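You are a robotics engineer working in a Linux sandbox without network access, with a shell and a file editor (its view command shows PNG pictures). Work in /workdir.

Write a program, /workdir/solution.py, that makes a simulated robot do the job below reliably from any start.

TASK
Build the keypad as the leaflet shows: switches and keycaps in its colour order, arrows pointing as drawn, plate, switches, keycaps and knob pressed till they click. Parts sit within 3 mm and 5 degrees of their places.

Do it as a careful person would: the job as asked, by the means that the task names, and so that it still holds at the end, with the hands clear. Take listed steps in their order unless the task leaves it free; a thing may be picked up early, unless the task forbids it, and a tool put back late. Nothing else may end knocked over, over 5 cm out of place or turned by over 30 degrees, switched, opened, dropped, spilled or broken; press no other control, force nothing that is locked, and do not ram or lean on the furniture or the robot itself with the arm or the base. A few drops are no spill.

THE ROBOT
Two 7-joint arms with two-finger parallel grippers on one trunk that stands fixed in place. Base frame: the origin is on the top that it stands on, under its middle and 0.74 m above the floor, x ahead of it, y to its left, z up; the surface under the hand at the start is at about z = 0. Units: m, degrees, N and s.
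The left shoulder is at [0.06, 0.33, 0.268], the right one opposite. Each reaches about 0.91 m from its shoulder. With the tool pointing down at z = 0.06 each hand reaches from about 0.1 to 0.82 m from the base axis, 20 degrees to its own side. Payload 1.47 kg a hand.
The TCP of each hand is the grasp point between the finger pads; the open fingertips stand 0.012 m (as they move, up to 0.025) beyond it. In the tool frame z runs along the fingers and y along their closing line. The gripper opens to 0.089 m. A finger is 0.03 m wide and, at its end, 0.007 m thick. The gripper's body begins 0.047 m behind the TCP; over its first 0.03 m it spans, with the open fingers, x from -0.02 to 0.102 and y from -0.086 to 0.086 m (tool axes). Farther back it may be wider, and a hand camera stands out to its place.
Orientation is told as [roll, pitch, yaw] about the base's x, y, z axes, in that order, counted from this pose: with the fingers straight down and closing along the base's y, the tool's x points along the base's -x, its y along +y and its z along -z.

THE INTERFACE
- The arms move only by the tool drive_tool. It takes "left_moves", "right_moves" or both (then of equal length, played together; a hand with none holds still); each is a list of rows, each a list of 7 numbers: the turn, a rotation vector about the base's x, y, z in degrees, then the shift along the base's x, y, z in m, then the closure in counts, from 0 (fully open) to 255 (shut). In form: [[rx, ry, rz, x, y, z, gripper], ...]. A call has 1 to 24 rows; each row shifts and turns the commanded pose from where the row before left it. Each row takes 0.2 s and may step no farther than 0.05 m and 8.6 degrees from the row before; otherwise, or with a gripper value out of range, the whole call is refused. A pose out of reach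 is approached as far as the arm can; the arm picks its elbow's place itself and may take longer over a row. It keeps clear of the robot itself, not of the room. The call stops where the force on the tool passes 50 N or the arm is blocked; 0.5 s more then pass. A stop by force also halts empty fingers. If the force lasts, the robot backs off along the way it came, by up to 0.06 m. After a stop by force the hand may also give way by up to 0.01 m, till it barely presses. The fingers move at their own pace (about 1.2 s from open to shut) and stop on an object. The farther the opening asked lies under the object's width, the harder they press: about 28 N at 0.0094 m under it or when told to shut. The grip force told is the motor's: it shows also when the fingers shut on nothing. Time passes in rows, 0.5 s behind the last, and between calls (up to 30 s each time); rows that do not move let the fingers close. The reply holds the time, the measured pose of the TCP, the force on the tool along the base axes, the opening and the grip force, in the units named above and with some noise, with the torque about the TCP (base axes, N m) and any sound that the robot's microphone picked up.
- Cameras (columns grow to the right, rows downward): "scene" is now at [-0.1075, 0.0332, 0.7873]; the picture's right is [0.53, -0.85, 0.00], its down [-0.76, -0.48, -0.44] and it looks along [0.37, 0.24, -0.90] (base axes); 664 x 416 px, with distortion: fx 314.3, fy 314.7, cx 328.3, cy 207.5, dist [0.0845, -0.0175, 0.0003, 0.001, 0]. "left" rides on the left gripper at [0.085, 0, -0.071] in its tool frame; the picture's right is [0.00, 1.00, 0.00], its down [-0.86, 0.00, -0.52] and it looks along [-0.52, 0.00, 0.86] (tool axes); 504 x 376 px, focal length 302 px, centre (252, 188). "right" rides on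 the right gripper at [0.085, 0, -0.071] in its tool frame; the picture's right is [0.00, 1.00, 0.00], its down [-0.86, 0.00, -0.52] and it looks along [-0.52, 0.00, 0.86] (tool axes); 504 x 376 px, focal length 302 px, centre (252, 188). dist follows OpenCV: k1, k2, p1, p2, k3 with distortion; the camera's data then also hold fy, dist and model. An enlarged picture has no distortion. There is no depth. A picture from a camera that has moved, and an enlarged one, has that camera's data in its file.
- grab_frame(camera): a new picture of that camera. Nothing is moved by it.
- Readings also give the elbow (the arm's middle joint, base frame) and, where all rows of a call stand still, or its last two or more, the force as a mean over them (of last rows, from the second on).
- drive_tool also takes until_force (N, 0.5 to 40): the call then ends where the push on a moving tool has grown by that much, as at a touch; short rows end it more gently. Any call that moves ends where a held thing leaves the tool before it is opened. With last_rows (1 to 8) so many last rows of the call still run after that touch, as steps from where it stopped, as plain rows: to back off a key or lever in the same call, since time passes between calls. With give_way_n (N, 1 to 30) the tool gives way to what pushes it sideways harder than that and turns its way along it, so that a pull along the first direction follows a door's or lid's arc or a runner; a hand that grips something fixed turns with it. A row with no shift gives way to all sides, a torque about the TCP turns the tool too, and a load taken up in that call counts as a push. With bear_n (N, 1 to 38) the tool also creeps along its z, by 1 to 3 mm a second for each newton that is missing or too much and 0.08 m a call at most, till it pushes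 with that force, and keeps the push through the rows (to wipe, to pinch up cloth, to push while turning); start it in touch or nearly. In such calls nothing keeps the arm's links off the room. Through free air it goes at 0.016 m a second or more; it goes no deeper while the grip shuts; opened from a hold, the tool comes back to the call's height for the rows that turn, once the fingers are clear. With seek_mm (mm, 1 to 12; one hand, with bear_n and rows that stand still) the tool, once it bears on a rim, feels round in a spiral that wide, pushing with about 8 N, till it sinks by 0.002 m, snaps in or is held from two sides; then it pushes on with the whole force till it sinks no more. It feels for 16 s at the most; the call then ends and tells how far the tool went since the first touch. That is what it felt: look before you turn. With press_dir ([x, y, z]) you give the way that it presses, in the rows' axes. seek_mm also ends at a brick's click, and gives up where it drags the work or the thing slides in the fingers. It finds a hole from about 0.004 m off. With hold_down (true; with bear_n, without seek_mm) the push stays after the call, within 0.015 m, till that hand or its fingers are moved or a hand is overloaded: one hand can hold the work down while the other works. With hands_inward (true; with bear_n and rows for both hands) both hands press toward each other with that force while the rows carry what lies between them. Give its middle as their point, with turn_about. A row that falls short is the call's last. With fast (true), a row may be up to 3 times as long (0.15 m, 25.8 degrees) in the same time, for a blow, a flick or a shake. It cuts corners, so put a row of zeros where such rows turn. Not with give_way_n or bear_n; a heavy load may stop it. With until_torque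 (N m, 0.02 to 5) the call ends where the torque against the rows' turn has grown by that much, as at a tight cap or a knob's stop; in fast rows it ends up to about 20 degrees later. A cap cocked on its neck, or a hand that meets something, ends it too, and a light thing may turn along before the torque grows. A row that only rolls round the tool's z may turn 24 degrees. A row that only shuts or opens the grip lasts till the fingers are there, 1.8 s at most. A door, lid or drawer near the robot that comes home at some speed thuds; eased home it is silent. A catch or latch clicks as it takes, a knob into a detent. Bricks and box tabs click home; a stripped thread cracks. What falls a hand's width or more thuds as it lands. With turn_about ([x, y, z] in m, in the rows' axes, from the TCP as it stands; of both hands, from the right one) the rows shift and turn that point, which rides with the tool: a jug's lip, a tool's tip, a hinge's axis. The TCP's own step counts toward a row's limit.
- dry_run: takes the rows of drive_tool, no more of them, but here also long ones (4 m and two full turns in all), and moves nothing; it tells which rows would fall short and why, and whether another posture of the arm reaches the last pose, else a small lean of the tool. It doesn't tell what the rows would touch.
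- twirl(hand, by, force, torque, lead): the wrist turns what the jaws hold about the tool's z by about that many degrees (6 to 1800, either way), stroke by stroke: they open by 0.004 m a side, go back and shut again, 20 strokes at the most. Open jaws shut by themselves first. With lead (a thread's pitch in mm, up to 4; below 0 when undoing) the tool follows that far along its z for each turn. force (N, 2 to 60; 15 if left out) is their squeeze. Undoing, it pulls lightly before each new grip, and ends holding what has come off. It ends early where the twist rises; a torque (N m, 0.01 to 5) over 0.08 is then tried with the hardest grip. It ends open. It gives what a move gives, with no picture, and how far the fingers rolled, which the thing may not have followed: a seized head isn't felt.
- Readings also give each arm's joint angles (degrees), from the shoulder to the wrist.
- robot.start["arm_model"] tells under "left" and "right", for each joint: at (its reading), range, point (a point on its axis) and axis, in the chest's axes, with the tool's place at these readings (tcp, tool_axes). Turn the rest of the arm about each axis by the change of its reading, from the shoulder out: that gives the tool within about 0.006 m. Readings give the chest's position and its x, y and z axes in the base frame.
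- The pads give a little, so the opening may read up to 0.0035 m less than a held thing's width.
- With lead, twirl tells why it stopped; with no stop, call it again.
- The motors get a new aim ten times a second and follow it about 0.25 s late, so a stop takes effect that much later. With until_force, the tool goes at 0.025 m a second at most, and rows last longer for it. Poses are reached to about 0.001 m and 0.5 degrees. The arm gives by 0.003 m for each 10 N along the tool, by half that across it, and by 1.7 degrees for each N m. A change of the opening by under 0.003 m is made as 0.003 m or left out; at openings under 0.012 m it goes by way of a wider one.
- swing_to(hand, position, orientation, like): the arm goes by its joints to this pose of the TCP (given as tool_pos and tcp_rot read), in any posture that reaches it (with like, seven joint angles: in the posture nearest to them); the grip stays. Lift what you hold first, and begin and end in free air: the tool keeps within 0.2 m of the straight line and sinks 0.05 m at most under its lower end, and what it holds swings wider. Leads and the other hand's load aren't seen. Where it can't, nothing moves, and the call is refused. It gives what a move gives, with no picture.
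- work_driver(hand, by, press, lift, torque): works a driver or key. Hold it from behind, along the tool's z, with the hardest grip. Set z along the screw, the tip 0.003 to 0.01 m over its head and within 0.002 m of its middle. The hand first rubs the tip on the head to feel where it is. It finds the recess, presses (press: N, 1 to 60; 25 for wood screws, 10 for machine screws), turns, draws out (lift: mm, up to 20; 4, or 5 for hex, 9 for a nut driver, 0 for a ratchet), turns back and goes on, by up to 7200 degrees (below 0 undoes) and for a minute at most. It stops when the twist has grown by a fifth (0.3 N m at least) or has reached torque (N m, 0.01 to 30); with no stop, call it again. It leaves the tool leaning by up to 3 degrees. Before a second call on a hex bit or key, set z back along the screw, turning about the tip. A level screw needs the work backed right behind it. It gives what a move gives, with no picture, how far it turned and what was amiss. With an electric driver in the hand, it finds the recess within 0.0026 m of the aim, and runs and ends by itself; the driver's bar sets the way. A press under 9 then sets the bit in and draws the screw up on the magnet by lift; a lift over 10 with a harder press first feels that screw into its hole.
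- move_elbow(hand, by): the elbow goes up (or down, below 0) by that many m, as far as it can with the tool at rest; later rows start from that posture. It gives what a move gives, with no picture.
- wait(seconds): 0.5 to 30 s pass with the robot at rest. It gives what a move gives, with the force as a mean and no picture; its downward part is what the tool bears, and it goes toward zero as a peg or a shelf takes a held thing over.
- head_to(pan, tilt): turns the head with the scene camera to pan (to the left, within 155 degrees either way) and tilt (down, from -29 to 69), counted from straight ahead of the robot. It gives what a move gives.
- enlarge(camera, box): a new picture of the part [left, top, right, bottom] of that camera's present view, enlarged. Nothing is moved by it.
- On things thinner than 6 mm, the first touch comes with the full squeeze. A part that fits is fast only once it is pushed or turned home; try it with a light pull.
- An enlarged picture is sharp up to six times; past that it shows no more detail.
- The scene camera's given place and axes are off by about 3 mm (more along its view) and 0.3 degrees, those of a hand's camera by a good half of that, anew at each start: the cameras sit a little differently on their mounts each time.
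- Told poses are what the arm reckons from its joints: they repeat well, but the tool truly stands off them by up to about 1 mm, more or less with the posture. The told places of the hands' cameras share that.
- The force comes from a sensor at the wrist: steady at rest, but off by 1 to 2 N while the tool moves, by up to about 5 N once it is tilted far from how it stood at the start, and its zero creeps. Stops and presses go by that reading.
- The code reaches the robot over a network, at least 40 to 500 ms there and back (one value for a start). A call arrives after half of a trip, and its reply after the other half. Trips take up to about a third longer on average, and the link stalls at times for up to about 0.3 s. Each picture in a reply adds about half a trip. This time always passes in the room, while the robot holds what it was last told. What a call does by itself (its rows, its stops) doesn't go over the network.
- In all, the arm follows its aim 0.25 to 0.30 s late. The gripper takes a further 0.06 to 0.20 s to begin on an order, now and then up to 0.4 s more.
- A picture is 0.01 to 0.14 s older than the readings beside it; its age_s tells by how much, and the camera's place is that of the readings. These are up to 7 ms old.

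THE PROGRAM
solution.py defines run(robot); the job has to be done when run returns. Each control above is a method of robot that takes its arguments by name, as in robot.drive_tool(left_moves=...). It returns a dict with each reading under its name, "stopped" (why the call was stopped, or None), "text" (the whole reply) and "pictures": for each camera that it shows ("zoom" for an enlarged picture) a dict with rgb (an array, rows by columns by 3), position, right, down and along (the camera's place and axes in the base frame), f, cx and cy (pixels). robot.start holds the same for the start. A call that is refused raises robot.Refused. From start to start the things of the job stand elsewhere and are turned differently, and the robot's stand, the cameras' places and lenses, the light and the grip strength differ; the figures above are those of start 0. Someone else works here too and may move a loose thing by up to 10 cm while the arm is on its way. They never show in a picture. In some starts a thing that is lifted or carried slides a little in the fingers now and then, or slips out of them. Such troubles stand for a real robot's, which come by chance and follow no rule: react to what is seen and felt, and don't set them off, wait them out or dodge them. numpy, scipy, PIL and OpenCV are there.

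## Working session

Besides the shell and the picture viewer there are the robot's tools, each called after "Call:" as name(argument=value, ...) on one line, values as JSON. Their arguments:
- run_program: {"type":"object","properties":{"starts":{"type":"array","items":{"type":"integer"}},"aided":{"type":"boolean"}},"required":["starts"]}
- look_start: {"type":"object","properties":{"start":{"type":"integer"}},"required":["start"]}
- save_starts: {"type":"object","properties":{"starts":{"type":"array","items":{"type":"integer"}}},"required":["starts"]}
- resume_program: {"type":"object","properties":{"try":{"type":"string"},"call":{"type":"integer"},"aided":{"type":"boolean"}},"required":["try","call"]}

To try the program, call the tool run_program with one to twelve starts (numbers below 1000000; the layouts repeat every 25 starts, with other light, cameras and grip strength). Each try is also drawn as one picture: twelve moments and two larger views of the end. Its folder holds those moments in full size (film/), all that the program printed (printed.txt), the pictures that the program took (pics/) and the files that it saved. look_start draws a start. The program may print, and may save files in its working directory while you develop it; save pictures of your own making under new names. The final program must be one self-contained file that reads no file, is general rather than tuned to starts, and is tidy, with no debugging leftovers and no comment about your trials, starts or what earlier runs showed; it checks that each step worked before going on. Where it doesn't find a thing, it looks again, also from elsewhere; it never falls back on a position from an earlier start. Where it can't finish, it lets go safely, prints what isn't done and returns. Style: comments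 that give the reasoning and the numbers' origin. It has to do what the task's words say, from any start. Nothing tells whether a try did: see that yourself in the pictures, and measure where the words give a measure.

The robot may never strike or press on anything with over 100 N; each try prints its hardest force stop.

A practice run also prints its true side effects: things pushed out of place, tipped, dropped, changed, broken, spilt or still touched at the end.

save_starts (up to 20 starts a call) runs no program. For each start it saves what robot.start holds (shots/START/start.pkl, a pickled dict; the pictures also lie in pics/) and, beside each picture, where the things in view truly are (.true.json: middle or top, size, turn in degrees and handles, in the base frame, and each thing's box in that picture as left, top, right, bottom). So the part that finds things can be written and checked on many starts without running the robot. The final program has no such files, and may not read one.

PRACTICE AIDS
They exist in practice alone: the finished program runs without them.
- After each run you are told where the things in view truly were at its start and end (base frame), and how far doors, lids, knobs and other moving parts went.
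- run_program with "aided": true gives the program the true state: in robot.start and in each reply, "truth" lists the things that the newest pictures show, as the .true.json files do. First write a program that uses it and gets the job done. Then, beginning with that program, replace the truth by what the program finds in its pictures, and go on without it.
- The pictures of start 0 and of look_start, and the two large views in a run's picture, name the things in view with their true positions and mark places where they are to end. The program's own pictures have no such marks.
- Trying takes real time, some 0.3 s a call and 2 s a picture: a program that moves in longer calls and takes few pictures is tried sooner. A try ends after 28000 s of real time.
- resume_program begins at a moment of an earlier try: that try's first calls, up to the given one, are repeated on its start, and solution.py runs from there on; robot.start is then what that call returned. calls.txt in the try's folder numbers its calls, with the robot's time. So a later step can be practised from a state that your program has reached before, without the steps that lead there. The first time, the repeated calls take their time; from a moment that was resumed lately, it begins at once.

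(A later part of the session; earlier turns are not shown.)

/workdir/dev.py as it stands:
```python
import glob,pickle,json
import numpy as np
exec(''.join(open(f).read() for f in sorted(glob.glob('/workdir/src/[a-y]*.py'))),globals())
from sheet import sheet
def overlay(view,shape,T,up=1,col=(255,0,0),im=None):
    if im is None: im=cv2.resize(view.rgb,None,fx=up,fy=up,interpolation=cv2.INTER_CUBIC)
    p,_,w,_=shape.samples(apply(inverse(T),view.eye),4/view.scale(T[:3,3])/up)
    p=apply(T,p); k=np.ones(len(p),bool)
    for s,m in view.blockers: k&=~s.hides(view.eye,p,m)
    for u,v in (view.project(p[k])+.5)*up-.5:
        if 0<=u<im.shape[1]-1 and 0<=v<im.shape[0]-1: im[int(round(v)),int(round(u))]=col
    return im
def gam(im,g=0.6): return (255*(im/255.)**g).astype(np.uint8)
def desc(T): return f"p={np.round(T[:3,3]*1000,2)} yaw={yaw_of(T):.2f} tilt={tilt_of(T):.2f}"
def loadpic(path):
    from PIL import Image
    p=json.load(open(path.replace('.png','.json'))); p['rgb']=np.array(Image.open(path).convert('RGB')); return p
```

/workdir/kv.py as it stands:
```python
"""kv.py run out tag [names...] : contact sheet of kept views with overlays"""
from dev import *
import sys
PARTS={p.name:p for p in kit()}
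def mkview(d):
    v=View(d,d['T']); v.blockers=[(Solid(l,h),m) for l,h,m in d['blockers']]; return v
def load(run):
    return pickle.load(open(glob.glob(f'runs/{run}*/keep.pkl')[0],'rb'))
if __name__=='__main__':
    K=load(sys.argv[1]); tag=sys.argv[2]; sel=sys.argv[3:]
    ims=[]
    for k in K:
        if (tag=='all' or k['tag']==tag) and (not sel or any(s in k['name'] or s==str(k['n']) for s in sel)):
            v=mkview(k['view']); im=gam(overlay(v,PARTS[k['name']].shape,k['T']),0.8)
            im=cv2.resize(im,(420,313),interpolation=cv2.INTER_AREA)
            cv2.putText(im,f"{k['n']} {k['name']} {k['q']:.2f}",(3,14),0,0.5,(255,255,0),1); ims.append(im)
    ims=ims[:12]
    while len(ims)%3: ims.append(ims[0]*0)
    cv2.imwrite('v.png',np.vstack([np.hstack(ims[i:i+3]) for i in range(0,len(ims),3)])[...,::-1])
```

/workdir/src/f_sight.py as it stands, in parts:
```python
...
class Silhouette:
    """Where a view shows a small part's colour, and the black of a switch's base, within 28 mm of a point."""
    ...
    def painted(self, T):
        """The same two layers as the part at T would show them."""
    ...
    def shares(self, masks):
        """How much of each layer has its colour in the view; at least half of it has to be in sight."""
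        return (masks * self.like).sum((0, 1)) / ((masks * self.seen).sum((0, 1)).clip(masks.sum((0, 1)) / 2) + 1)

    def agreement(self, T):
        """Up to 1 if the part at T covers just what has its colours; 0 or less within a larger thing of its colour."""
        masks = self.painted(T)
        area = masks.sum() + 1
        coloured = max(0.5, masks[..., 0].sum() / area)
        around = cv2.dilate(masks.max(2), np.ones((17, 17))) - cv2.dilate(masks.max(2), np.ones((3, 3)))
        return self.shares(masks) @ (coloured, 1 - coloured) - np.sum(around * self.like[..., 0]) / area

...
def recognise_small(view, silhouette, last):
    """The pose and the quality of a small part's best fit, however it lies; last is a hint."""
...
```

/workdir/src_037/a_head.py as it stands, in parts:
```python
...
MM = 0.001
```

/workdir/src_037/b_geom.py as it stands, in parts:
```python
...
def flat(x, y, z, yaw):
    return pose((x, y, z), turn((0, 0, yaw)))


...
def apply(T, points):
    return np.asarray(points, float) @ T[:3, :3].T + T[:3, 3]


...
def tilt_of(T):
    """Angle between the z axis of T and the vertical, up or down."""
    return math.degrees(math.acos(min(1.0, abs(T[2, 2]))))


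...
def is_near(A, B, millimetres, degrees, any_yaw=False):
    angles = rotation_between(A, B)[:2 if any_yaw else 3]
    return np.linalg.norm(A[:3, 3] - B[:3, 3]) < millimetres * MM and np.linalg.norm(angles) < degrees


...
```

```bash
cd /workdir && cat > t26.py <<'EOF'
from kv import *
import sys,collections
D=[k for k in pickle.load(open('/tmp/ds.pkl','rb')) if PARTS[k['name']].small]
half=int(sys.argv[1]); out=[]
for k in D[half::2]:
    p=PARTS[k['name']]; v=mkview(k['view']); mid=apply(k['T'],p.middle)
    S=Silhouette(v,p,k['gains'],mid+(.002,-.002,0)); T,q=recognise_small(v,S,None)
    out.append(dict(run=k['run'],n=k['n'],name=k['name'],q0=k['q'],q=q,a=S.agreement(T),col=S.shares(S.painted(T))[0],T0=k['T'],T=T))
pickle.dump(out,open(f'/tmp/o{half}.pkl','wb'))
EOF
cat > t27.py <<'EOF'
from kv import *
O=pickle.load(open('/tmp/o0.pkl','rb'))+pickle.load(open('/tmp/o1.pkl','rb'))
pos=[o for o in O if o['q0']>.72]; neg=[o for o in O if o['q0']<=.72]
print(len(pos),len(neg))
for o in pos:
    p=PARTS[o['name']]
    same=any(is_near(o['T']@flat(0,0,0,y),o['T0'],2.5,4,p.kind=='knob') for y in range(0,360,p.symmetry))
    if not same or o['q']<.7 or o['a']<.35: print('POS',o['run'],o['n'],o['name'],'%.2f -> %.2f a%.2f col%.2f'%(o['q0'],o['q'],o['a'],o['col']),'tilt %.0f %.0f'%(tilt_of(o['T0']),tilt_of(o['T'])),'d %.1f'%(np.linalg.norm(o['T'][:3,3]-o['T0'][:3,3])/MM))
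for o in sorted(neg,key=lambda o:-o['q']-.4*o['a'])[:32]: print('NEG',o['run'],o['n'],o['name'],'%.2f -> %.2f a%.2f col%.2f'%(o['q0'],o['q'],o['a'],o['col']),np.round(o['T'][:3,3]*1000))
EOF
export OMP_NUM_THREADS=1 OPENBLAS_NUM_THREADS=1; python3 t26.py 0 & python3 t26.py 1; wait; python3 t27.py
```

```text
384 200
POS 036_start3 339 green keycap 0.79 -> 0.76 a0.75 col0.75 tilt 21 23 d 5.1
POS 036_start4 282 brown switch 0.90 -> 0.52 a0.55 col0.82 tilt 0 2 d 9.9
POS 037_start28 170 green keycap 0.76 -> 0.76 a0.86 col0.87 tilt 21 21 d 0.0
POS 037_start9 32 brown switch 0.75 -> 0.80 a0.88 col0.93 tilt 1 1 d 12.0
POS 038_start27 28 blue switch 0.87 -> 0.88 a0.80 col0.80 tilt 0 1 d 3.1
POS 038_start27 35 brown switch 0.86 -> 0.91 a0.90 col0.95 tilt 1 1 d 4.3
POS 038_start27 246 blue switch 0.75 -> 0.92 a0.72 col0.74 tilt 82 81 d 13.2
POS 038_start27 357 brown switch 0.90 -> 0.71 a0.82 col0.96 tilt 62 61 d 2.5
POS 038_start27 700 green keycap 0.91 -> 0.91 a0.94 col0.94 tilt 3 3 d 0.0
POS 036_start6 27 red switch 0.83 -> 0.84 a0.80 col0.80 tilt 2 2 d 3.8
POS 036_start7 357 knob 0.78 -> 0.79 a0.26 col0.26 tilt 1 1 d 0.6
POS 037_start8 35 brown switch 0.79 -> 0.84 a0.84 col0.86 tilt 1 5 d 13.8
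POS 038_start27 38 yellow switch 0.84 -> 0.87 a0.86 col0.86 tilt 1 0 d 3.0
POS 038_start33 35 brown switch 0.76 -> 0.82 a0.89 col0.89 tilt 2 4 d 5.8
NEG 038_start26 343 brown switch 0.54 -> 0.93 a0.85 col0.86 [263. 153.  33.]
NEG 038_start26 388 brown switch 0.58 -> 0.93 a0.82 col0.85 [263. 153.  32.]
NEG 038_start26 339 brown switch 0.61 -> 0.84 a0.85 col0.85 [263. 154.  35.]
NEG 038_start26 710 brown switch 0.61 -> 0.83 a0.84 col0.82 [263. 154.  35.]
NEG 038_start26 384 brown switch 0.67 -> 0.83 a0.83 col0.82 [263. 154.  35.]
NEG 038_start26 632 brown switch 0.64 -> 0.80 a0.84 col0.83 [263. 154.  35.]
NEG 038_start27 572 yellow switch 0.54 -> 0.92 a0.31 col0.31 [282. 325.   4.]
NEG 038_start27 249 blue switch 0.72 -> 0.72 a0.74 col0.60 [235. 113.  10.]
NEG 038_start26 732 brown switch 0.64 -> 0.65 a0.82 col0.83 [373. 200.  13.]
NEG 038_start27 334 brown switch 0.55 -> 0.59 a0.76 col0.89 [215. 165.  30.]
NEG 037_start25 211 green keycap 0.51 -> 0.53 a0.68 col0.88 [316. 173.   6.]
NEG 037_start25 155 green keycap 0.53 -> 0.52 a0.65 col0.80 [ 201. -177.    6.]
NEG 038_start27 825 orange keycap 0.47 -> 0.49 a0.69 col0.72 [129. 147.   6.]
NEG 037_start25 200 green keycap 0.47 -> 0.51 a0.66 col0.80 [ 200. -179.    3.]
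NEG 036_start4 239 brown switch 0.59 -> 0.53 a0.58 col0.89 [500. 609.   6.]
NEG 036_start4 216 brown switch 0.60 -> 0.52 a0.55 col0.83 [504. 564.  -1.]
NEG 036_start4 240 brown switch 0.63 -> 0.52 a0.54 col0.82 [504. 564.  -0.]
NEG 038_start27 802 orange keycap 0.63 -> 0.59 a0.33 col0.38 [ 621. -205.   11.]
NEG 037_start25 149 green keycap 0.46 -> 0.52 a0.47 col0.83 [391. 172.  17.]
NEG 038_start27 839 orange keycap 0.62 -> 0.55 a0.38 col0.44 [622. -64.  10.]
NEG 038_start26 659 brown switch 0.58 -> 0.45 a0.61 col0.93 [517. 514.   4.]
NEG 038_start26 546 brown switch 0.56 -> 0.45 a0.59 col0.89 [520. 517.  -2.]
NEG 037_start25 203 green keycap 0.47 -> 0.50 a0.46 col0.87 [343. 169.  17.]
NEG 037_start10 29 yellow switch 0.40 -> 0.36 a0.81 col0.93 [294. 226.   6.]
NEG 038_start26 580 brown switch 0.56 -> 0.45 a0.58 col0.93 [522. 519.  -7.]
NEG 038_start26 366 brown switch 0.56 -> 0.46 a0.54 col0.91 [519. 517.  -2.]
NEG 038_start26 614 brown switch 0.57 -> 0.42 a0.64 col0.92 [517. 515.   5.]
NEG 038_start26 445 brown switch 0.52 -> 0.45 a0.58 col0.91 [510. 508.  20.]
NEG 038_start26 692 brown switch 0.53 -> 0.45 a0.57 col0.89 [516. 515.   4.]
NEG 038_start26 479 brown switch 0.54 -> 0.45 a0.55 col0.88 [518. 516.   2.]
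NEG 038_start26 411 brown switch 0.52 -> 0.45 a0.55 col0.90 [521. 518.  -5.]
NEG 038_start26 512 brown switch 0.58 -> 0.44 a0.53 col0.91 [518. 516.  -0.]
```

```bash
cd /workdir && ls && wc -l src/* ex/* && cat mk.sh && cat src/a_head.py src/b_geom.py src/c_parts.py
```

```text
__pycache__
bd.pkl
bp.py
cal1.py
cal2.py
cal3.py
cal4.py
cal5.py
cal6.py
cal7.py
cal8.py
dev.py
ds.py
ex
fing.pkl
good_026_dev.py
good_036_dev.py
ins.py
kv.py
kv2.py
lg.sh
mk.sh
mont.py
pics
rs.py
runs
sb.sh
sheet.py
shots
show.py
sil.py
solution.py
src
src_037
st.py
start0
t1.py
t10.py
t11.py
t12.py
t13.py
t14.py
t15.py
t2.py
t20.py
t21.py
t22.py
t23.py
t24.py
t25.py
t26.py
t27.py
t3.py
t4.py
t5.py
t6.py
t7.py
t8.py
t9.py
v
v.png
v2.png
    11 src/a_head.py
   216 src/b_geom.py
    94 src/c_parts.py
    70 src/d_fit.py
   218 src/e_hand.py
   272 src/f_sight.py
   166 src/g_room.py
   696 src/h_job.py
    32 ex/chaos.py
    27 ex/e1.py
    32 ex/e2.py
    31 ex/e3.py
    39 ex/e4.py
    40 ex/e5.py
    37 ex/e6.py
    88 ex/h1.py
   119 ex/harness.py
    40 ex/lib.py
    14 ex/m1.py
    34 ex/p1.py
    60 ex/p2.py
    19 ex/p3.py
    18 ex/p4.py
    35 ex/p5.py
    29 ex/p6.py
    29 ex/p7.py
    36 ex/p8.py
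    22 ex/pc.py
    21 ex/s1.py
     1 ex/x0.py
  2546 total
#!/bin/bash
cd /workdir
if [ "$1" = final ]; then cat src/[a-y]*.py > solution.py; else cat src/[a-y]*.py ex/harness.py $1 > solution.py; fi
python3 -m py_compile solution.py && wc -l solution.py
import math
import re
from collections import namedtuple
from itertools import chain, islice, product, tee, zip_longest

import cv2
import numpy as np
from scipy import ndimage
from scipy.spatial.transform import Rotation

MM = 0.001


# ---------------------------------------------------------------------------
# Rigid poses (4 x 4 matrices) and pictures
# ---------------------------------------------------------------------------

def pose(position=(0, 0, 0), rotation=None):
    T = np.eye(4)
    T[:3, 3] = position
    if rotation is not None:
        T[:3, :3] = rotation
    return T


def turn(vector):
    """Rotation matrix of a rotation vector in degrees."""
    return cv2.Rodrigues(np.radians(np.asarray(vector, float)))[0]


def flat(x, y, z, yaw):
    return pose((x, y, z), turn((0, 0, yaw)))


def inverse(T):
    return pose(-T[:3, :3].T @ T[:3, 3], T[:3, :3].T)


def apply(T, points):
    return np.asarray(points, float) @ T[:3, :3].T + T[:3, 3]


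def yaw_of(T):
    return math.degrees(math.atan2(T[1, 0] - T[0, 1], T[0, 0] + T[1, 1]))


def tilt_of(T):
    """Angle between the z axis of T and the vertical, up or down."""
    return math.degrees(math.acos(min(1.0, abs(T[2, 2]))))


def rotation_between(A, B):
    """Rotation vector (degrees, outer frame) that takes the axes of A to those of B."""
    return Rotation.from_matrix(B[:3, :3] @ A[:3, :3].T).as_rotvec(degrees=True)


def is_near(A, B, millimetres, degrees, any_yaw=False):
    angles = rotation_between(A, B)[:2 if any_yaw else 3]
    return np.linalg.norm(A[:3, 3] - B[:3, 3]) < millimetres * MM and np.linalg.norm(angles) < degrees


def wrap(angle, period=360.0):
    return (angle + period / 2) % period - period / 2


def camera_pose(picture):
    axes = np.array([picture["right"], picture["down"], picture["along"]], float).T
    u, _, vt = np.linalg.svd(axes)
    return pose(picture["position"], u @ vt)


class View:
    """A picture without distortion and the pose of its camera."""

    def __init__(self, picture, camera=None):
        self.rgb = np.ascontiguousarray(picture["rgb"])
        self.T = camera_pose(picture) if camera is None else camera
        self.eye = self.T[:3, 3]
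        self.f = float(picture["f"])
        # The principal point is told from the picture's corner, array indices count from a pixel's middle.
        self.centre = np.array([picture["cx"], picture["cy"]], float) - 0.5
        self.size = np.array(self.rgb.shape[1::-1])
        self.blockers = []
        self._smooth = {}

    def project(self, points):
        d = (np.asarray(points, float) - self.eye) @ self.T[:3, :3]
        return d[..., :2] / np.maximum(d[..., 2:], 1e-4) * self.f + self.centre

    def rays(self, pixels):
        xy = (np.asarray(pixels, float) - self.centre) / self.f
        return np.concatenate([xy, np.ones_like(xy[..., :1])], -1) @ self.T[:3, :3].T

    def on_plane(self, pixels, z):
        d = self.rays(pixels)
        return self.eye + d * (z - self.eye[2]) / np.minimum(d[..., 2:], -1e-4)

    def scale(self, point):
        """Pixels per metre at a point."""
        return self.f / max(1e-3, (np.asarray(point) - self.eye) @ self.T[:3, 2])

    def inside(self, pixels, margin=0):
        return np.all((pixels >= margin) & (pixels <= self.size - 1 - margin), -1)

    def reduced(self, factor):
        """The same view with a whole number of pixels merged into one."""
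        width, height = self.size // factor
        rgb = cv2.resize(self.rgb[:height * factor, :width * factor], (width, height), interpolation=cv2.INTER_AREA)
        cx, cy = (self.centre + 0.5) / factor
        view = View(dict(rgb=rgb, f=self.f / factor, cx=cx, cy=cy), self.T)
        view.blockers = self.blockers
        return view

    def colours(self, points):
        """The colours at which points (rows x columns x 3) appear, and which of them are in plain sight."""
        pixels = self.project(points).astype(np.float32)
        clear = np.ones(self.rgb.shape[:2], np.uint8)
        for solid, _ in self.blockers:
            cv2.fillConvexPoly(clear, cv2.convexHull(self.project(solid.corners).astype(np.int32)), 0)
        clear = cv2.erode(clear, np.ones((5, 5), np.uint8))
        return cv2.remap(self.smooth(0.7), pixels, None, cv2.INTER_LINEAR), cv2.remap(clear, pixels, None, cv2.INTER_NEAREST) > 0

    def smooth(self, sigma):
        if sigma not in self._smooth:
            self._smooth[sigma] = cv2.GaussianBlur(self.rgb.astype(np.float32), (0, 0), sigma)
        return self._smooth[sigma]


# ---------------------------------------------------------------------------
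# Shapes: convex solids that hide things, and edges that are looked for
# ---------------------------------------------------------------------------

def rect(width, depth, z, x=0.0, y=0.0):
    """Corners (anticlockwise, m) of a level rectangle given in mm."""
    return np.array([[x + i * width / 2, y + j * depth / 2, z] for i, j in ((1, -1), (1, 1), (-1, 1), (-1, -1))]) * MM


def ring(diameter, z, x=0.0, y=0.0, sides=24):
    a = np.arange(sides) * 2 * np.pi / sides
    return np.stack([x + diameter / 2 * np.cos(a), y + diameter / 2 * np.sin(a), np.full(sides, z)], 1) * MM


class Solid:
    """The convex body between two like polygons."""

    def __init__(self, low, high):
        self.low, self.high = low, high
        self.corners = np.vstack([low, high])
        sides = np.cross(np.roll(low, -1, 0) - low, high - low)
        top = np.cross(high[1] - high[0], high[2] - high[1])
        normals = np.vstack([sides, top, -top])
        self.normals = normals / np.linalg.norm(normals, axis=1, keepdims=True)
        self.offsets = np.sum(self.normals * np.vstack([low, high[0], low[0]]), 1)

    def moved(self, T):
        return Solid(apply(T, self.low), apply(T, self.high))

    def hides(self, eye, points, margin=0.0):
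        """Which points lie behind the solid, grown by margin, as seen from eye."""
        room = self.offsets + margin - self.normals @ eye
        speed = (points - eye) @ self.normals.T
        t = room / np.where(np.abs(speed) < 1e-12, 1e-12, speed)
        enter = np.where(speed < 0, t, -np.inf).max(1)
        leave = np.where(speed >= 0, t, np.inf).min(1)
        return (enter < leave) & (enter < 1) & (leave > 0)


class Shape:
    """A part as solids and edges. An edge with a side is expected brighter (+1) or darker (-1) on its left."""

    def __init__(self):
        self.solids, self.rounds, self.edges = [], [], []

    def line(self, a, b, weight=1.0, side=0):
        self.edges.append(np.r_[a, b, weight, side])
        return self

    def loop(self, corners, weight=1.0, side=0):
        for a, b in zip(corners, np.roll(corners, -1, 0)):
            self.line(a, b, weight, side)
        return self

    def body(self, low, high, foot=1.0, top=1.0, upright=1.0):
        """Add a solid; the three weights tell how far its lower, upper and upright edges are trusted."""
        solid = Solid(low, high)
        self.solids.append(solid)
        if foot:
            self.loop(low, foot)
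        if top:
            self.loop(high, top)
        if upright and len(low) > 8:
            self.rounds.append((solid, upright))
        elif upright:
            for a, b in zip(low, high):
                self.line(a, b, upright)
        return self

    def add(self, other, T, weight=1.0):
        """Mount another shape at pose T; with weight 0 it only hides things."""
        self.solids += [s.moved(T) for s in other.solids]
        if weight:
            self.rounds += [(s.moved(T), w * weight) for s, w in other.rounds]
            self.edges += [np.r_[apply(T, e[:3]), apply(T, e[3:6]), e[6] * weight, e[7]] for e in other.edges]
        return self

    def corners(self):
        return np.vstack([s.corners for s in self.solids])

    def samples(self, eye, spacing):
        """Points on the edges that can be seen from eye, with their directions, weights and sides."""
        edges = list(self.edges)
        for solid, weight in self.rounds:
            front = solid.normals[:-2] @ eye > solid.offsets[:-2]
            edges += [np.r_[solid.low[i], solid.high[i], weight, 0] for i in np.flatnonzero(front != np.roll(front, 1))]
        edges = np.array(edges)
        along = edges[:, 3:6] - edges[:, :3]
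        length = np.linalg.norm(along, axis=1)
        count = np.maximum(1, np.round(length / spacing)).astype(int)
        index = np.repeat(np.arange(len(edges)), count)
        share = (np.arange(len(index)) - np.repeat(np.cumsum(count) - count, count) + 0.5) / count[index]
        points = edges[index, :3] + along[index] * share[:, None]
        seen = np.ones(len(points), bool)
        for solid in self.solids:
            seen &= ~solid.hides(eye, points, -0.02 * MM)
        index = index[seen]
        weight = edges[index, 6] * np.minimum(1, length[index] / count[index] / spacing)
        return points[seen], along[index] / length[index, None], weight, edges[index, 7]


# ---------------------------------------------------------------------------
# The parts of the kit. Sizes are in mm as measured in close views; each part's
# origin is the middle of its underside, and x runs along the row to the knob.
# ---------------------------------------------------------------------------

KEY_X = (-45.0, -26.0, -7.0, 12.0)
KNOB_X = 40.0
PIN_X = 60.5
CASE_TOP = 15.0


def case_shape():
    shape = Shape().body(rect(132.2, 50, 1.2), rect(132.2, 50, 10.4), foot=0.5, top=0.3, upright=0.3)
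    shape.body(rect(129.6, 49.7, 10.4), rect(129.6, 49.7, CASE_TOP), foot=0, upright=0.3)
    shape.loop(rect(113.4, 33.5, CASE_TOP), 1, -1)
    for x in (-PIN_X, PIN_X):
        shape.body(ring(3.9, CASE_TOP, x), ring(3.9, 18.6, x), top=0)
        shape.body(ring(3.9, 18.6, x), ring(1.9, 20.3, x), foot=0)
    return shape


def board_shape():
    shape = Shape().body(rect(110, 30, 0), rect(110, 30, 1.6), foot=0.5, upright=0)
    for x in KEY_X:
        shape.body(rect(10.8, 5.7, 1.6, x), rect(10.8, 5.7, 3.5, x), upright=0)
    shape.body(rect(12, 12, 1.6, KNOB_X), rect(12, 12, 3.5, KNOB_X), foot=0, upright=0)
    shape.body(ring(9, 3.5, KNOB_X), ring(9, 10, KNOB_X))
    shape.body(ring(6, 10, KNOB_X), ring(6, 19, KNOB_X))
    return shape.body(ring(6, 19, KNOB_X), ring(2.7, 20.5, KNOB_X), foot=0)


def plate_shape():
    shape = Shape().body(rect(130, 50.1, 0), rect(130, 50.1, 5), foot=0.5)
    for x in KEY_X:
        shape.loop(rect(14.07, 14.07, 5, x), 1, -1)
    for x, diameter in ((KNOB_X, 10.2), (-PIN_X, 4.3), (PIN_X, 4.3)):
        shape.loop(ring(diameter, 5, x), 1, -1)
    return shape


def switch_shape():
    shape = Shape().body(rect(12.2, 12.2, 0), rect(13.8, 13.8, 1.2), foot=0.5, top=0, upright=0)
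    shape.body(rect(13.8, 13.8, 1.2), rect(13.8, 13.8, 5), top=0)
    shape.body(rect(15.5, 15.5, 5), rect(15.5, 15.5, 6), top=0)
    shape.body(rect(14.5, 14.5, 6), rect(13.8, 13.8, 11.55), foot=0)
    shape.body(rect(4.04, 4.04, 11.55), rect(4.04, 4.04, 14.1), top=0.3)
    return shape.body(rect(4.04, 4.04, 14.1), rect(2.65, 2.65, 15.1), foot=0)


def cap_shape(arrow):
    """A keycap with a white arrow at that angle from its x axis, or with a white square if arrow is None."""
    shape = Shape().body(rect(17.95, 17.95, 0), rect(18.15, 18.15, 3.4), top=0.5)
    shape.body(rect(18.15, 18.15, 3.4), rect(14.8, 14.8, 11), foot=0)
    shape.loop(rect(6.4, 6.4, 0), 1, 1)  # the socket, seen from below
    if arrow is None:
        return shape.loop(rect(6.4, 6.4, 11.25), 1.5, 1)
    triangle = np.array([[3.74, 0, 11.25], [-3.68, 4.32, 11.25], [-3.68, -4.32, 11.25]]) * MM
    return shape.loop(triangle @ turn((0, 0, arrow)).T, 1.5, 1)


def knob_shape():
    """A twelve-sided skirt, with flats across x and y, under a round top."""
    shape = Shape().body(*(ring(20, z, sides=12) @ turn((0, 0, 15)).T for z in (0, 10)), top=0)
    shape.loop(ring(7, 0), 2)  # the bore, seen from below
    shape.body(ring(19.3, 10), ring(19.3, 14.7), foot=0, top=0)
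    return shape.body(ring(19.3, 14.7), ring(18.8, 15.1), foot=0.3, upright=0)


class Part:
    """A piece of the kit. It looks the same after a turn by symmetry degrees; T is its pose once it has been seen."""

    def __init__(self, name, kind, colour, shape, symmetry, x=0.0):
        self.name, self.kind, self.colour, self.shape, self.symmetry, self.x = name, kind, colour, shape, symmetry, x
        self.size = np.ptp(shape.corners(), axis=0)
        self.middle = np.array([0, 0, self.size[2] / 2])
        self.small = self.size[0] < 0.03
        self.T = None
        self.lost = None  # where it was when it was last missed

    def lose(self, T=None):
        self.T, self.lost = None, (self.T if T is None else T)[:2, 3]


def kit():
    """The parts in the order of the leaflet's steps; colours and arrows are listed from the label's end to the knob's."""
    parts = [Part("case", "case", "slate", case_shape(), 180), Part("board", "board", "board", board_shape(), 360),
             Part("plate", "plate", "white", plate_shape(), 360)]
    for x, colour in zip(KEY_X, ("red", "blue", "brown", "yellow")):
        parts.append(Part(colour + " switch", "switch", colour, switch_shape(), 90, x))
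    for x, colour, arrow in zip(KEY_X, ("green", "orange", "purple", "teal"), (0, None, -90, 90)):
        parts.append(Part(colour + " keycap", "cap", colour, cap_shape(arrow), 90 if arrow is None else 360, x))
    return parts + [Part("knob", "knob", "gold", knob_shape(), 30, KNOB_X)]
```

```bash
cd /workdir && cat src/d_fit.py src/e_hand.py
```

```text
# ---------------------------------------------------------------------------
# Fitting a shape to the edges in a picture
# ---------------------------------------------------------------------------

def find_edges(view, shape, T, reach, spacing):
    """For points on the shape's visible edges: the nearest clear colour step across them, within reach pixels."""
    scale = view.scale(T[:3, 3])
    points, along, weight, side = shape.samples(apply(inverse(T), view.eye), spacing / scale)
    points, along = apply(T, points), along @ T[:3, :3].T
    pixels = view.project(points)
    keep = view.inside(pixels, 3)
    for solid, margin in view.blockers:
        keep &= ~solid.hides(view.eye, points, margin)
    points, along, weight, side, pixels = points[keep], along[keep], weight[keep], side[keep], pixels[keep]
    if len(points) < 8:
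        return None
    tangent = view.project(points + along * 1e-4) - pixels
    tangent /= np.linalg.norm(tangent, axis=1, keepdims=True) + 1e-12
    normal = np.stack([tangent[:, 1], -tangent[:, 0]], 1)
    # Profiles across the edge, averaged along it against the grain.
    across = np.arange(-reach - 2, reach + 3, dtype=np.float32)
    image = view.smooth(1.0 if reach <= 6 else 1.6)
    profile = 0
    for shift in (-0.3 * spacing, 0, 0.3 * spacing):
        grid = ((pixels + shift * tangent)[:, None] + across[None, :, None] * normal[:, None]).astype(np.float32)
        profile = profile + cv2.remap(image, grid, None, cv2.INTER_LINEAR, borderMode=cv2.BORDER_REPLICATE) / 3
    slope = (profile[:, 2:] - profile[:, :-2]) / 2
    # Relative to the square root of the brightness, so that edges within dark parts count as well.
    strength = np.linalg.norm(slope, axis=2)
    strength[side[:, None] * slope.sum(2) < 0] = 0
    contrast = strength / np.sqrt(profile[:, 1:-1].mean(2) + 10)
    middle = strength[:, 1:-1]
    peak = (middle >= strength[:, :-2]) & (middle > strength[:, 2:])
    merit = peak * np.tanh(contrast[:, 1:-1] / 0.45) * np.exp(-0.5 * (across[2:-2] / (0.8 * reach)) ** 2)
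    best = merit.argmax(1)
    row = np.arange(len(best))
    a, b, c = (strength[row, best + k] for k in range(3))
    offset = best - reach + 0.5 * (a - c) / np.minimum(a - 2 * b + c, -1e-6) * peak[row, best]
    trust = peak[row, best] * np.clip(contrast[row, best + 1] / 0.25 - 0.3, 0, 1)
    return points, pixels, normal, offset, weight, trust


def fit(view, shape, T, firm, reaches=(12, 8, 5, 3, 3), prior=None):
    """Move pose T till the shape's edges lie on the picture's.

    firm holds six tolerances (mm along its x, y, z, degrees about them) that tie the result to the prior
    (T itself if left out). Returns the pose and the share of the edges that were found in their places.
    """
    prior = T if prior is None else prior
    axes = np.kron(np.eye(2), prior[:3, :3])
    spring = axes @ np.diag(np.r_[np.multiply(firm[:3], MM), np.radians(firm[3:])] ** -2) @ axes.T
    for reach in reaches:
        found = find_edges(view, shape, T, reach, 7)
        if found is None:
            return T, 0.0
        points, pixels, normal, offset, weight, trust = found
        d = (points - view.eye) @ view.T[:3, :3]
        gradient = np.c_[normal, -np.sum(normal * d[:, :2], 1) / d[:, 2]] * (view.f / d[:, 2:]) @ view.T[:3, :3].T
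        J = np.c_[gradient, np.cross(points - T[:3, 3], gradient)]
        drift = np.r_[prior[:3, 3] - T[:3, 3], np.radians(rotation_between(T, prior))]
        step = np.zeros(6)
        for width in (reach, 0.6 * reach, 0.4 * reach, 0.3 * reach):
            # Neighbouring points share their errors, so each counts as if it were 1.5 pixels uncertain.
            w = weight * trust / (1 + ((offset - J @ step) / width) ** 2) ** 2 / 1.5 ** 2
            step = np.linalg.solve(J.T @ (J * w[:, None]) + spring, J.T @ (w * offset) + spring @ drift)
        T = pose(T[:3, 3] + step[:3], turn(np.degrees(step[3:])) @ T[:3, :3])
    hit = trust * np.exp(-0.5 * ((offset - J @ step) / 1.2) ** 2)
    return T, float(np.sum(weight * hit) / np.sum(weight))


# ---------------------------------------------------------------------------
# One arm with its gripper and camera
# ---------------------------------------------------------------------------

DOWN = np.diag([-1.0, 1.0, -1.0])  # the tool's axes at roll = pitch = yaw = 0
FULL_OPENING = 0.0888
PICTURE = np.array([504, 376])
WRIST = pose((0, 0, -0.247))  # where the last joints meet, in the tool frame


def tool_pose(x, y, z, yaw, lean=0.0):
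    """A tool that points down; a positive lean tips it about the closing line so that the camera's side rises."""
    return pose((x, y, z), turn((0, 0, yaw)) @ turn((0, lean, 0)) @ DOWN)


def raised(T, height):
    return pose((0, 0, height)) @ T


def tip_reach(opening):
    """How far the fingertips stand beyond the TCP: they swing on links 55 mm long, from 12 mm open to 24 mm shut."""
    return math.sqrt(0.055 ** 2 - (0.0355 - (FULL_OPENING - opening) / 2) ** 2) - 0.030


def finger_marks():
    """Edges of the fully open fingers in the tool frame (mm), with the side on which the brighter table lies."""
    shape = Shape()
    for hand in (1, -1):
        for a, b, side in (((-10, 44.4, 11), (10, 44.4, 11), 1), ((15, 52.14, -4), (15, 52.14, 7), -1),
                           ((14.95, 46.6, 11.2), (14.95, 50.6, 11.2), 1), ((-14.28, 44.4, -8), (-14.28, 44.4, 5), 1)):
            shape.line(np.multiply(a, (MM, hand * MM, MM)), np.multiply(b, (MM, hand * MM, MM)), 1, side * hand)
    return shape


def row_between(A, B):
    return np.r_[rotation_between(A, B), B[:3, 3] - A[:3, 3]]


def stepped(T, row):
    return pose(T[:3, 3] + row[3:], turn(row[:3]) @ T[:3, :3])


class Hand:
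    """T is the measured pose of the tool, aim the commanded one, which rows are counted from."""

    def __init__(self, robot, name):
        self.robot, self.name = robot, name
        self.base = np.array(robot.start["arm_model"][name]["point"][0][:2])
        self.counts = 0
        self.snaps = 0
        self.read(robot.start)
        self.aim = self.T
        picture = robot.start["pictures"][name]
        self.focal = float(picture["f"])
        self.mount = self.told_mount = inverse(self.T) @ camera_pose(picture)

    def read(self, reply):
        angles = reply[self.name + "_tcp_rot"]
        self.T = pose(reply[self.name + "_tool_pos"], Rotation.from_euler("xyz", angles, True).as_matrix() @ DOWN)
        self.opening = reply[self.name + "_opening"]
        self.joints = reply[self.name + "_joint angles"]
        self.force = np.array(reply[self.name + "_wrist_force"])
        self.snaps += len(re.findall("snap|click", reply.get("heard") or ""))

    def drive(self, rows, loaded=False, **options):
        """Play rows and tell whether all were reached; loaded says that the arm is meant to be bent by a push."""
        for first in range(0, len(rows), 24):
            chunk = rows[first:first + 24]
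            moves = [[*map(float, row), self.counts] for row in chunk]
            reply = self.robot.drive_tool(**{self.name + "_moves": moves}, **options)
            self.read(reply)
            if reply["stopped"] or any("out of reach" in key for key in reply):
                self.aim = self.T
                return False
            for row in chunk:
                self.aim = stepped(self.aim, row)
            if not loaded:
                # Each stop scatters by 0.3 mm about the aim, so the aim is known best as a running mean.
                error = row_between(self.aim, self.T)
                astray = np.linalg.norm(error[3:]) > 2 * MM or np.linalg.norm(error[:3]) > 1.5
                self.aim = self.T if astray else stepped(self.aim, 0.3 * error)
        return True

    def move(self, *poses, step=0.012, **options):
        """Go through poses on straight lines, in rows of at most step metres and 8 degrees; tell whether it got there."""
        for _ in range(3):
            rows = []
            for A, B in zip((self.aim, *poses), poses):
                row = row_between(A, B)
                count = max(1, math.ceil(np.linalg.norm(row[:3]) / 8), math.ceil(np.linalg.norm(row[3:]) / step))
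                rows += [row / count] * count
            if not self.drive(rows, **options):
                return False
            if is_near(self.aim, poses[-1], 1.5, 1.5):
                return True
            # Next to a joint's end the arm can stay behind without saying so.
            poses = poses[-1:]
        return False

    def lower(self, T, force):
        """Go slowly to T; True if something was touched on the way."""
        return not self.move(T, step=2.5 * MM, until_force=force)

    def wiggle(self, degrees):
        """Bear lightly on what is held and turn it to and fro, so that its chamfer draws it in."""
        self.drive([np.r_[0, 0, sign * degrees, 0, 0, 0] for sign in (1, -1, -1, 1) * 2], bear_n=9)
        self.aim = self.T

    def seek(self):
        """Bear lightly on a rim and feel round for the hole; tell whether the tool sank."""
        height = self.T[2, 3]
        self.drive([np.zeros(6)] * 2, bear_n=8, seek_mm=3)
        self.aim = self.T
        return self.T[2, 3] < height - 0.7 * MM

    def rise(self, height):
        return self.move(raised(self.aim, height))

    def set_opening(self, opening):
        self.counts = round(255 * (1 - opening / FULL_OPENING))

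    def grip(self, opening):
        self.set_opening(opening)
        self.drive([np.zeros(6)])

    def can_follow(self, poses):
        """Ask the robot whether the arm gets through these poses without meeting a joint's end or itself."""
        if len(poses) > 24:
            poses = [poses[round(i)] for i in np.linspace(0, len(poses) - 3, 22)] + poses[-2:]
        moves = [[*map(float, row_between(A, B)), self.counts] for A, B in zip((self.aim, *poses), poses)]
        try:
            reply = self.robot.dry_run(**{self.name + "_moves": moves})
        except self.robot.Refused:
            return False
        return not any("would fall short" in key for key in reply)

    def polar(self, T):
        """Radius, bearing and height of tool poses about the arm's own axis, and the tool's yaw less that bearing."""
        x, y = T[..., 0, 3] - self.base[0], T[..., 1, 3] - self.base[1]
        bearing = np.degrees(np.arctan2(y, x))
        yaw = np.degrees(np.arctan2(-T[..., 1, 0] - T[..., 0, 1], T[..., 1, 1] - T[..., 0, 0]))
        return np.stack([np.hypot(x, y), bearing, T[..., 2, 3], (yaw - bearing) % 360], -1)

    def arc(self, A, B):
        """Poses from A to B round the arm's own axis, so that the last joint never passes its end."""
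        ends = self.polar(np.array([A, B]))
        tilts = [rotation_between(pose(rotation=DOWN), flat(0, 0, 0, -e[1] - e[3]) @ T) for e, T in zip(ends, (A, B))]
        radius, bearing, height, twist = ends[1] - ends[0]
        length = np.linalg.norm([radius, math.radians(bearing) * ends[:, 0].max(), height])
        angle = np.linalg.norm([bearing + twist, *(tilts[1] - tilts[0])])
        count = math.ceil(max(length / 0.03, angle / 7.5, abs(twist) / 12, 1e-3))
        poses = []
        for share in np.arange(1, count + 1) / count:
            radius, bearing, height, twist = ends[0] + share * (ends[1] - ends[0])
            place = flat(*self.base, height, bearing) @ flat(radius, 0, 0, twist)
            poses.append(place @ pose(rotation=turn(tilts[0] + share * (tilts[1] - tilts[0])) @ DOWN))
        return poses

    def reaches(self, poses):
        """A quick first test: the last joint is 22 degrees or more from its end, and the wrist within the arm's range."""
        wrist = self.polar(poses @ WRIST)
        twists = np.abs(np.stack([wrist[..., 3], self.polar(poses)[..., 3]]) - 180).max(0)
        return (twists < 158) & (wrist[..., 0] > 0.183) & (wrist[..., 0] < 0.68)

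    def upright_elbow(self):
        """The elbow drifts sideways over many moves and uses up the last joint's range; put it back on top."""
        _, bearing, _, twist = self.polar(self.T @ WRIST)
        like = [-bearing, self.joints[1], 0, self.joints[3], 0, self.joints[5], twist - 180]
        angles = Rotation.from_matrix(self.T[:3, :3] @ DOWN).as_euler("xyz", True)
        try:
            self.read(self.robot.swing_to(hand=self.name, position=self.T[:3, 3].tolist(), orientation=angles.tolist(),
                                          like=[float(angle) for angle in like]))
        except self.robot.Refused:
            return
        self.aim = self.T

    def fingers(self, T, opening):
        """The fingers as solids with a margin, for telling what they hide."""
        tip, gap = tip_reach(opening) / MM + 0.5, opening / MM / 2
        solids = []
        for side in (1, -1):
            solids.append(Solid(rect(30, 13, tip - 45, 0, side * (gap + 6.5)), rect(30, 8, tip, 0, side * (gap + 4))))
            solids.append(Solid(rect(24, 40, tip - 75, 0, side * (gap + 23)), rect(24, 16, tip - 28, 0, side * (gap + 11))))
        return [(solid.moved(T), 0.3 * MM) for solid in solids]

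    def picture(self, box=None):
        if box is None:
            picture = self.robot.grab_frame(camera=self.name)["pictures"][self.name]
        else:
            picture = self.robot.enlarge(camera=self.name, box=[round(float(v)) for v in box])["pictures"]["zoom"]
        # The picture tells the pose to more places than the readings do.
        self.T = camera_pose(picture) @ inverse(self.told_mount)
        view = View(picture, self.T @ self.mount)
        view.blockers = self.fingers(self.T, self.opening)
        return view

    def pixels(self, T, points):
        """Where points would lie in the plain picture with the tool at T."""
        d = apply(inverse(T @ self.mount), points)
        return d[..., :2] / np.maximum(d[..., 2:], 1e-3) * self.focal + PICTURE / 2

    def look(self, points, margin=1.3):
        """A picture enlarged round the points, by six times at most."""
        pixels = np.clip(self.pixels(self.T, points), 0, PICTURE)
        low, high = pixels.min(0), pixels.max(0)
        half = PICTURE / 2 * np.clip(np.max((high - low) / PICTURE) * margin, 1 / 6, 1)
        middle = np.clip((low + high) / 2, half, PICTURE - half)
        return self.picture((*(middle - half), *(middle + half)))

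    def calibrate(self):
        """Find how the camera sits on its mount from the open fingers; returns how well they were seen."""
        view = self.picture((72, 110, 432, 376))
        view.blockers = []
        seen, quality = fit(view, finger_marks(), self.T, (4, 4, 4, 0.02, 0.02, 0.02), (14, 10, 6, 4, 3))
        self.mount = inverse(seen) @ self.T @ self.mount
        return quality
```

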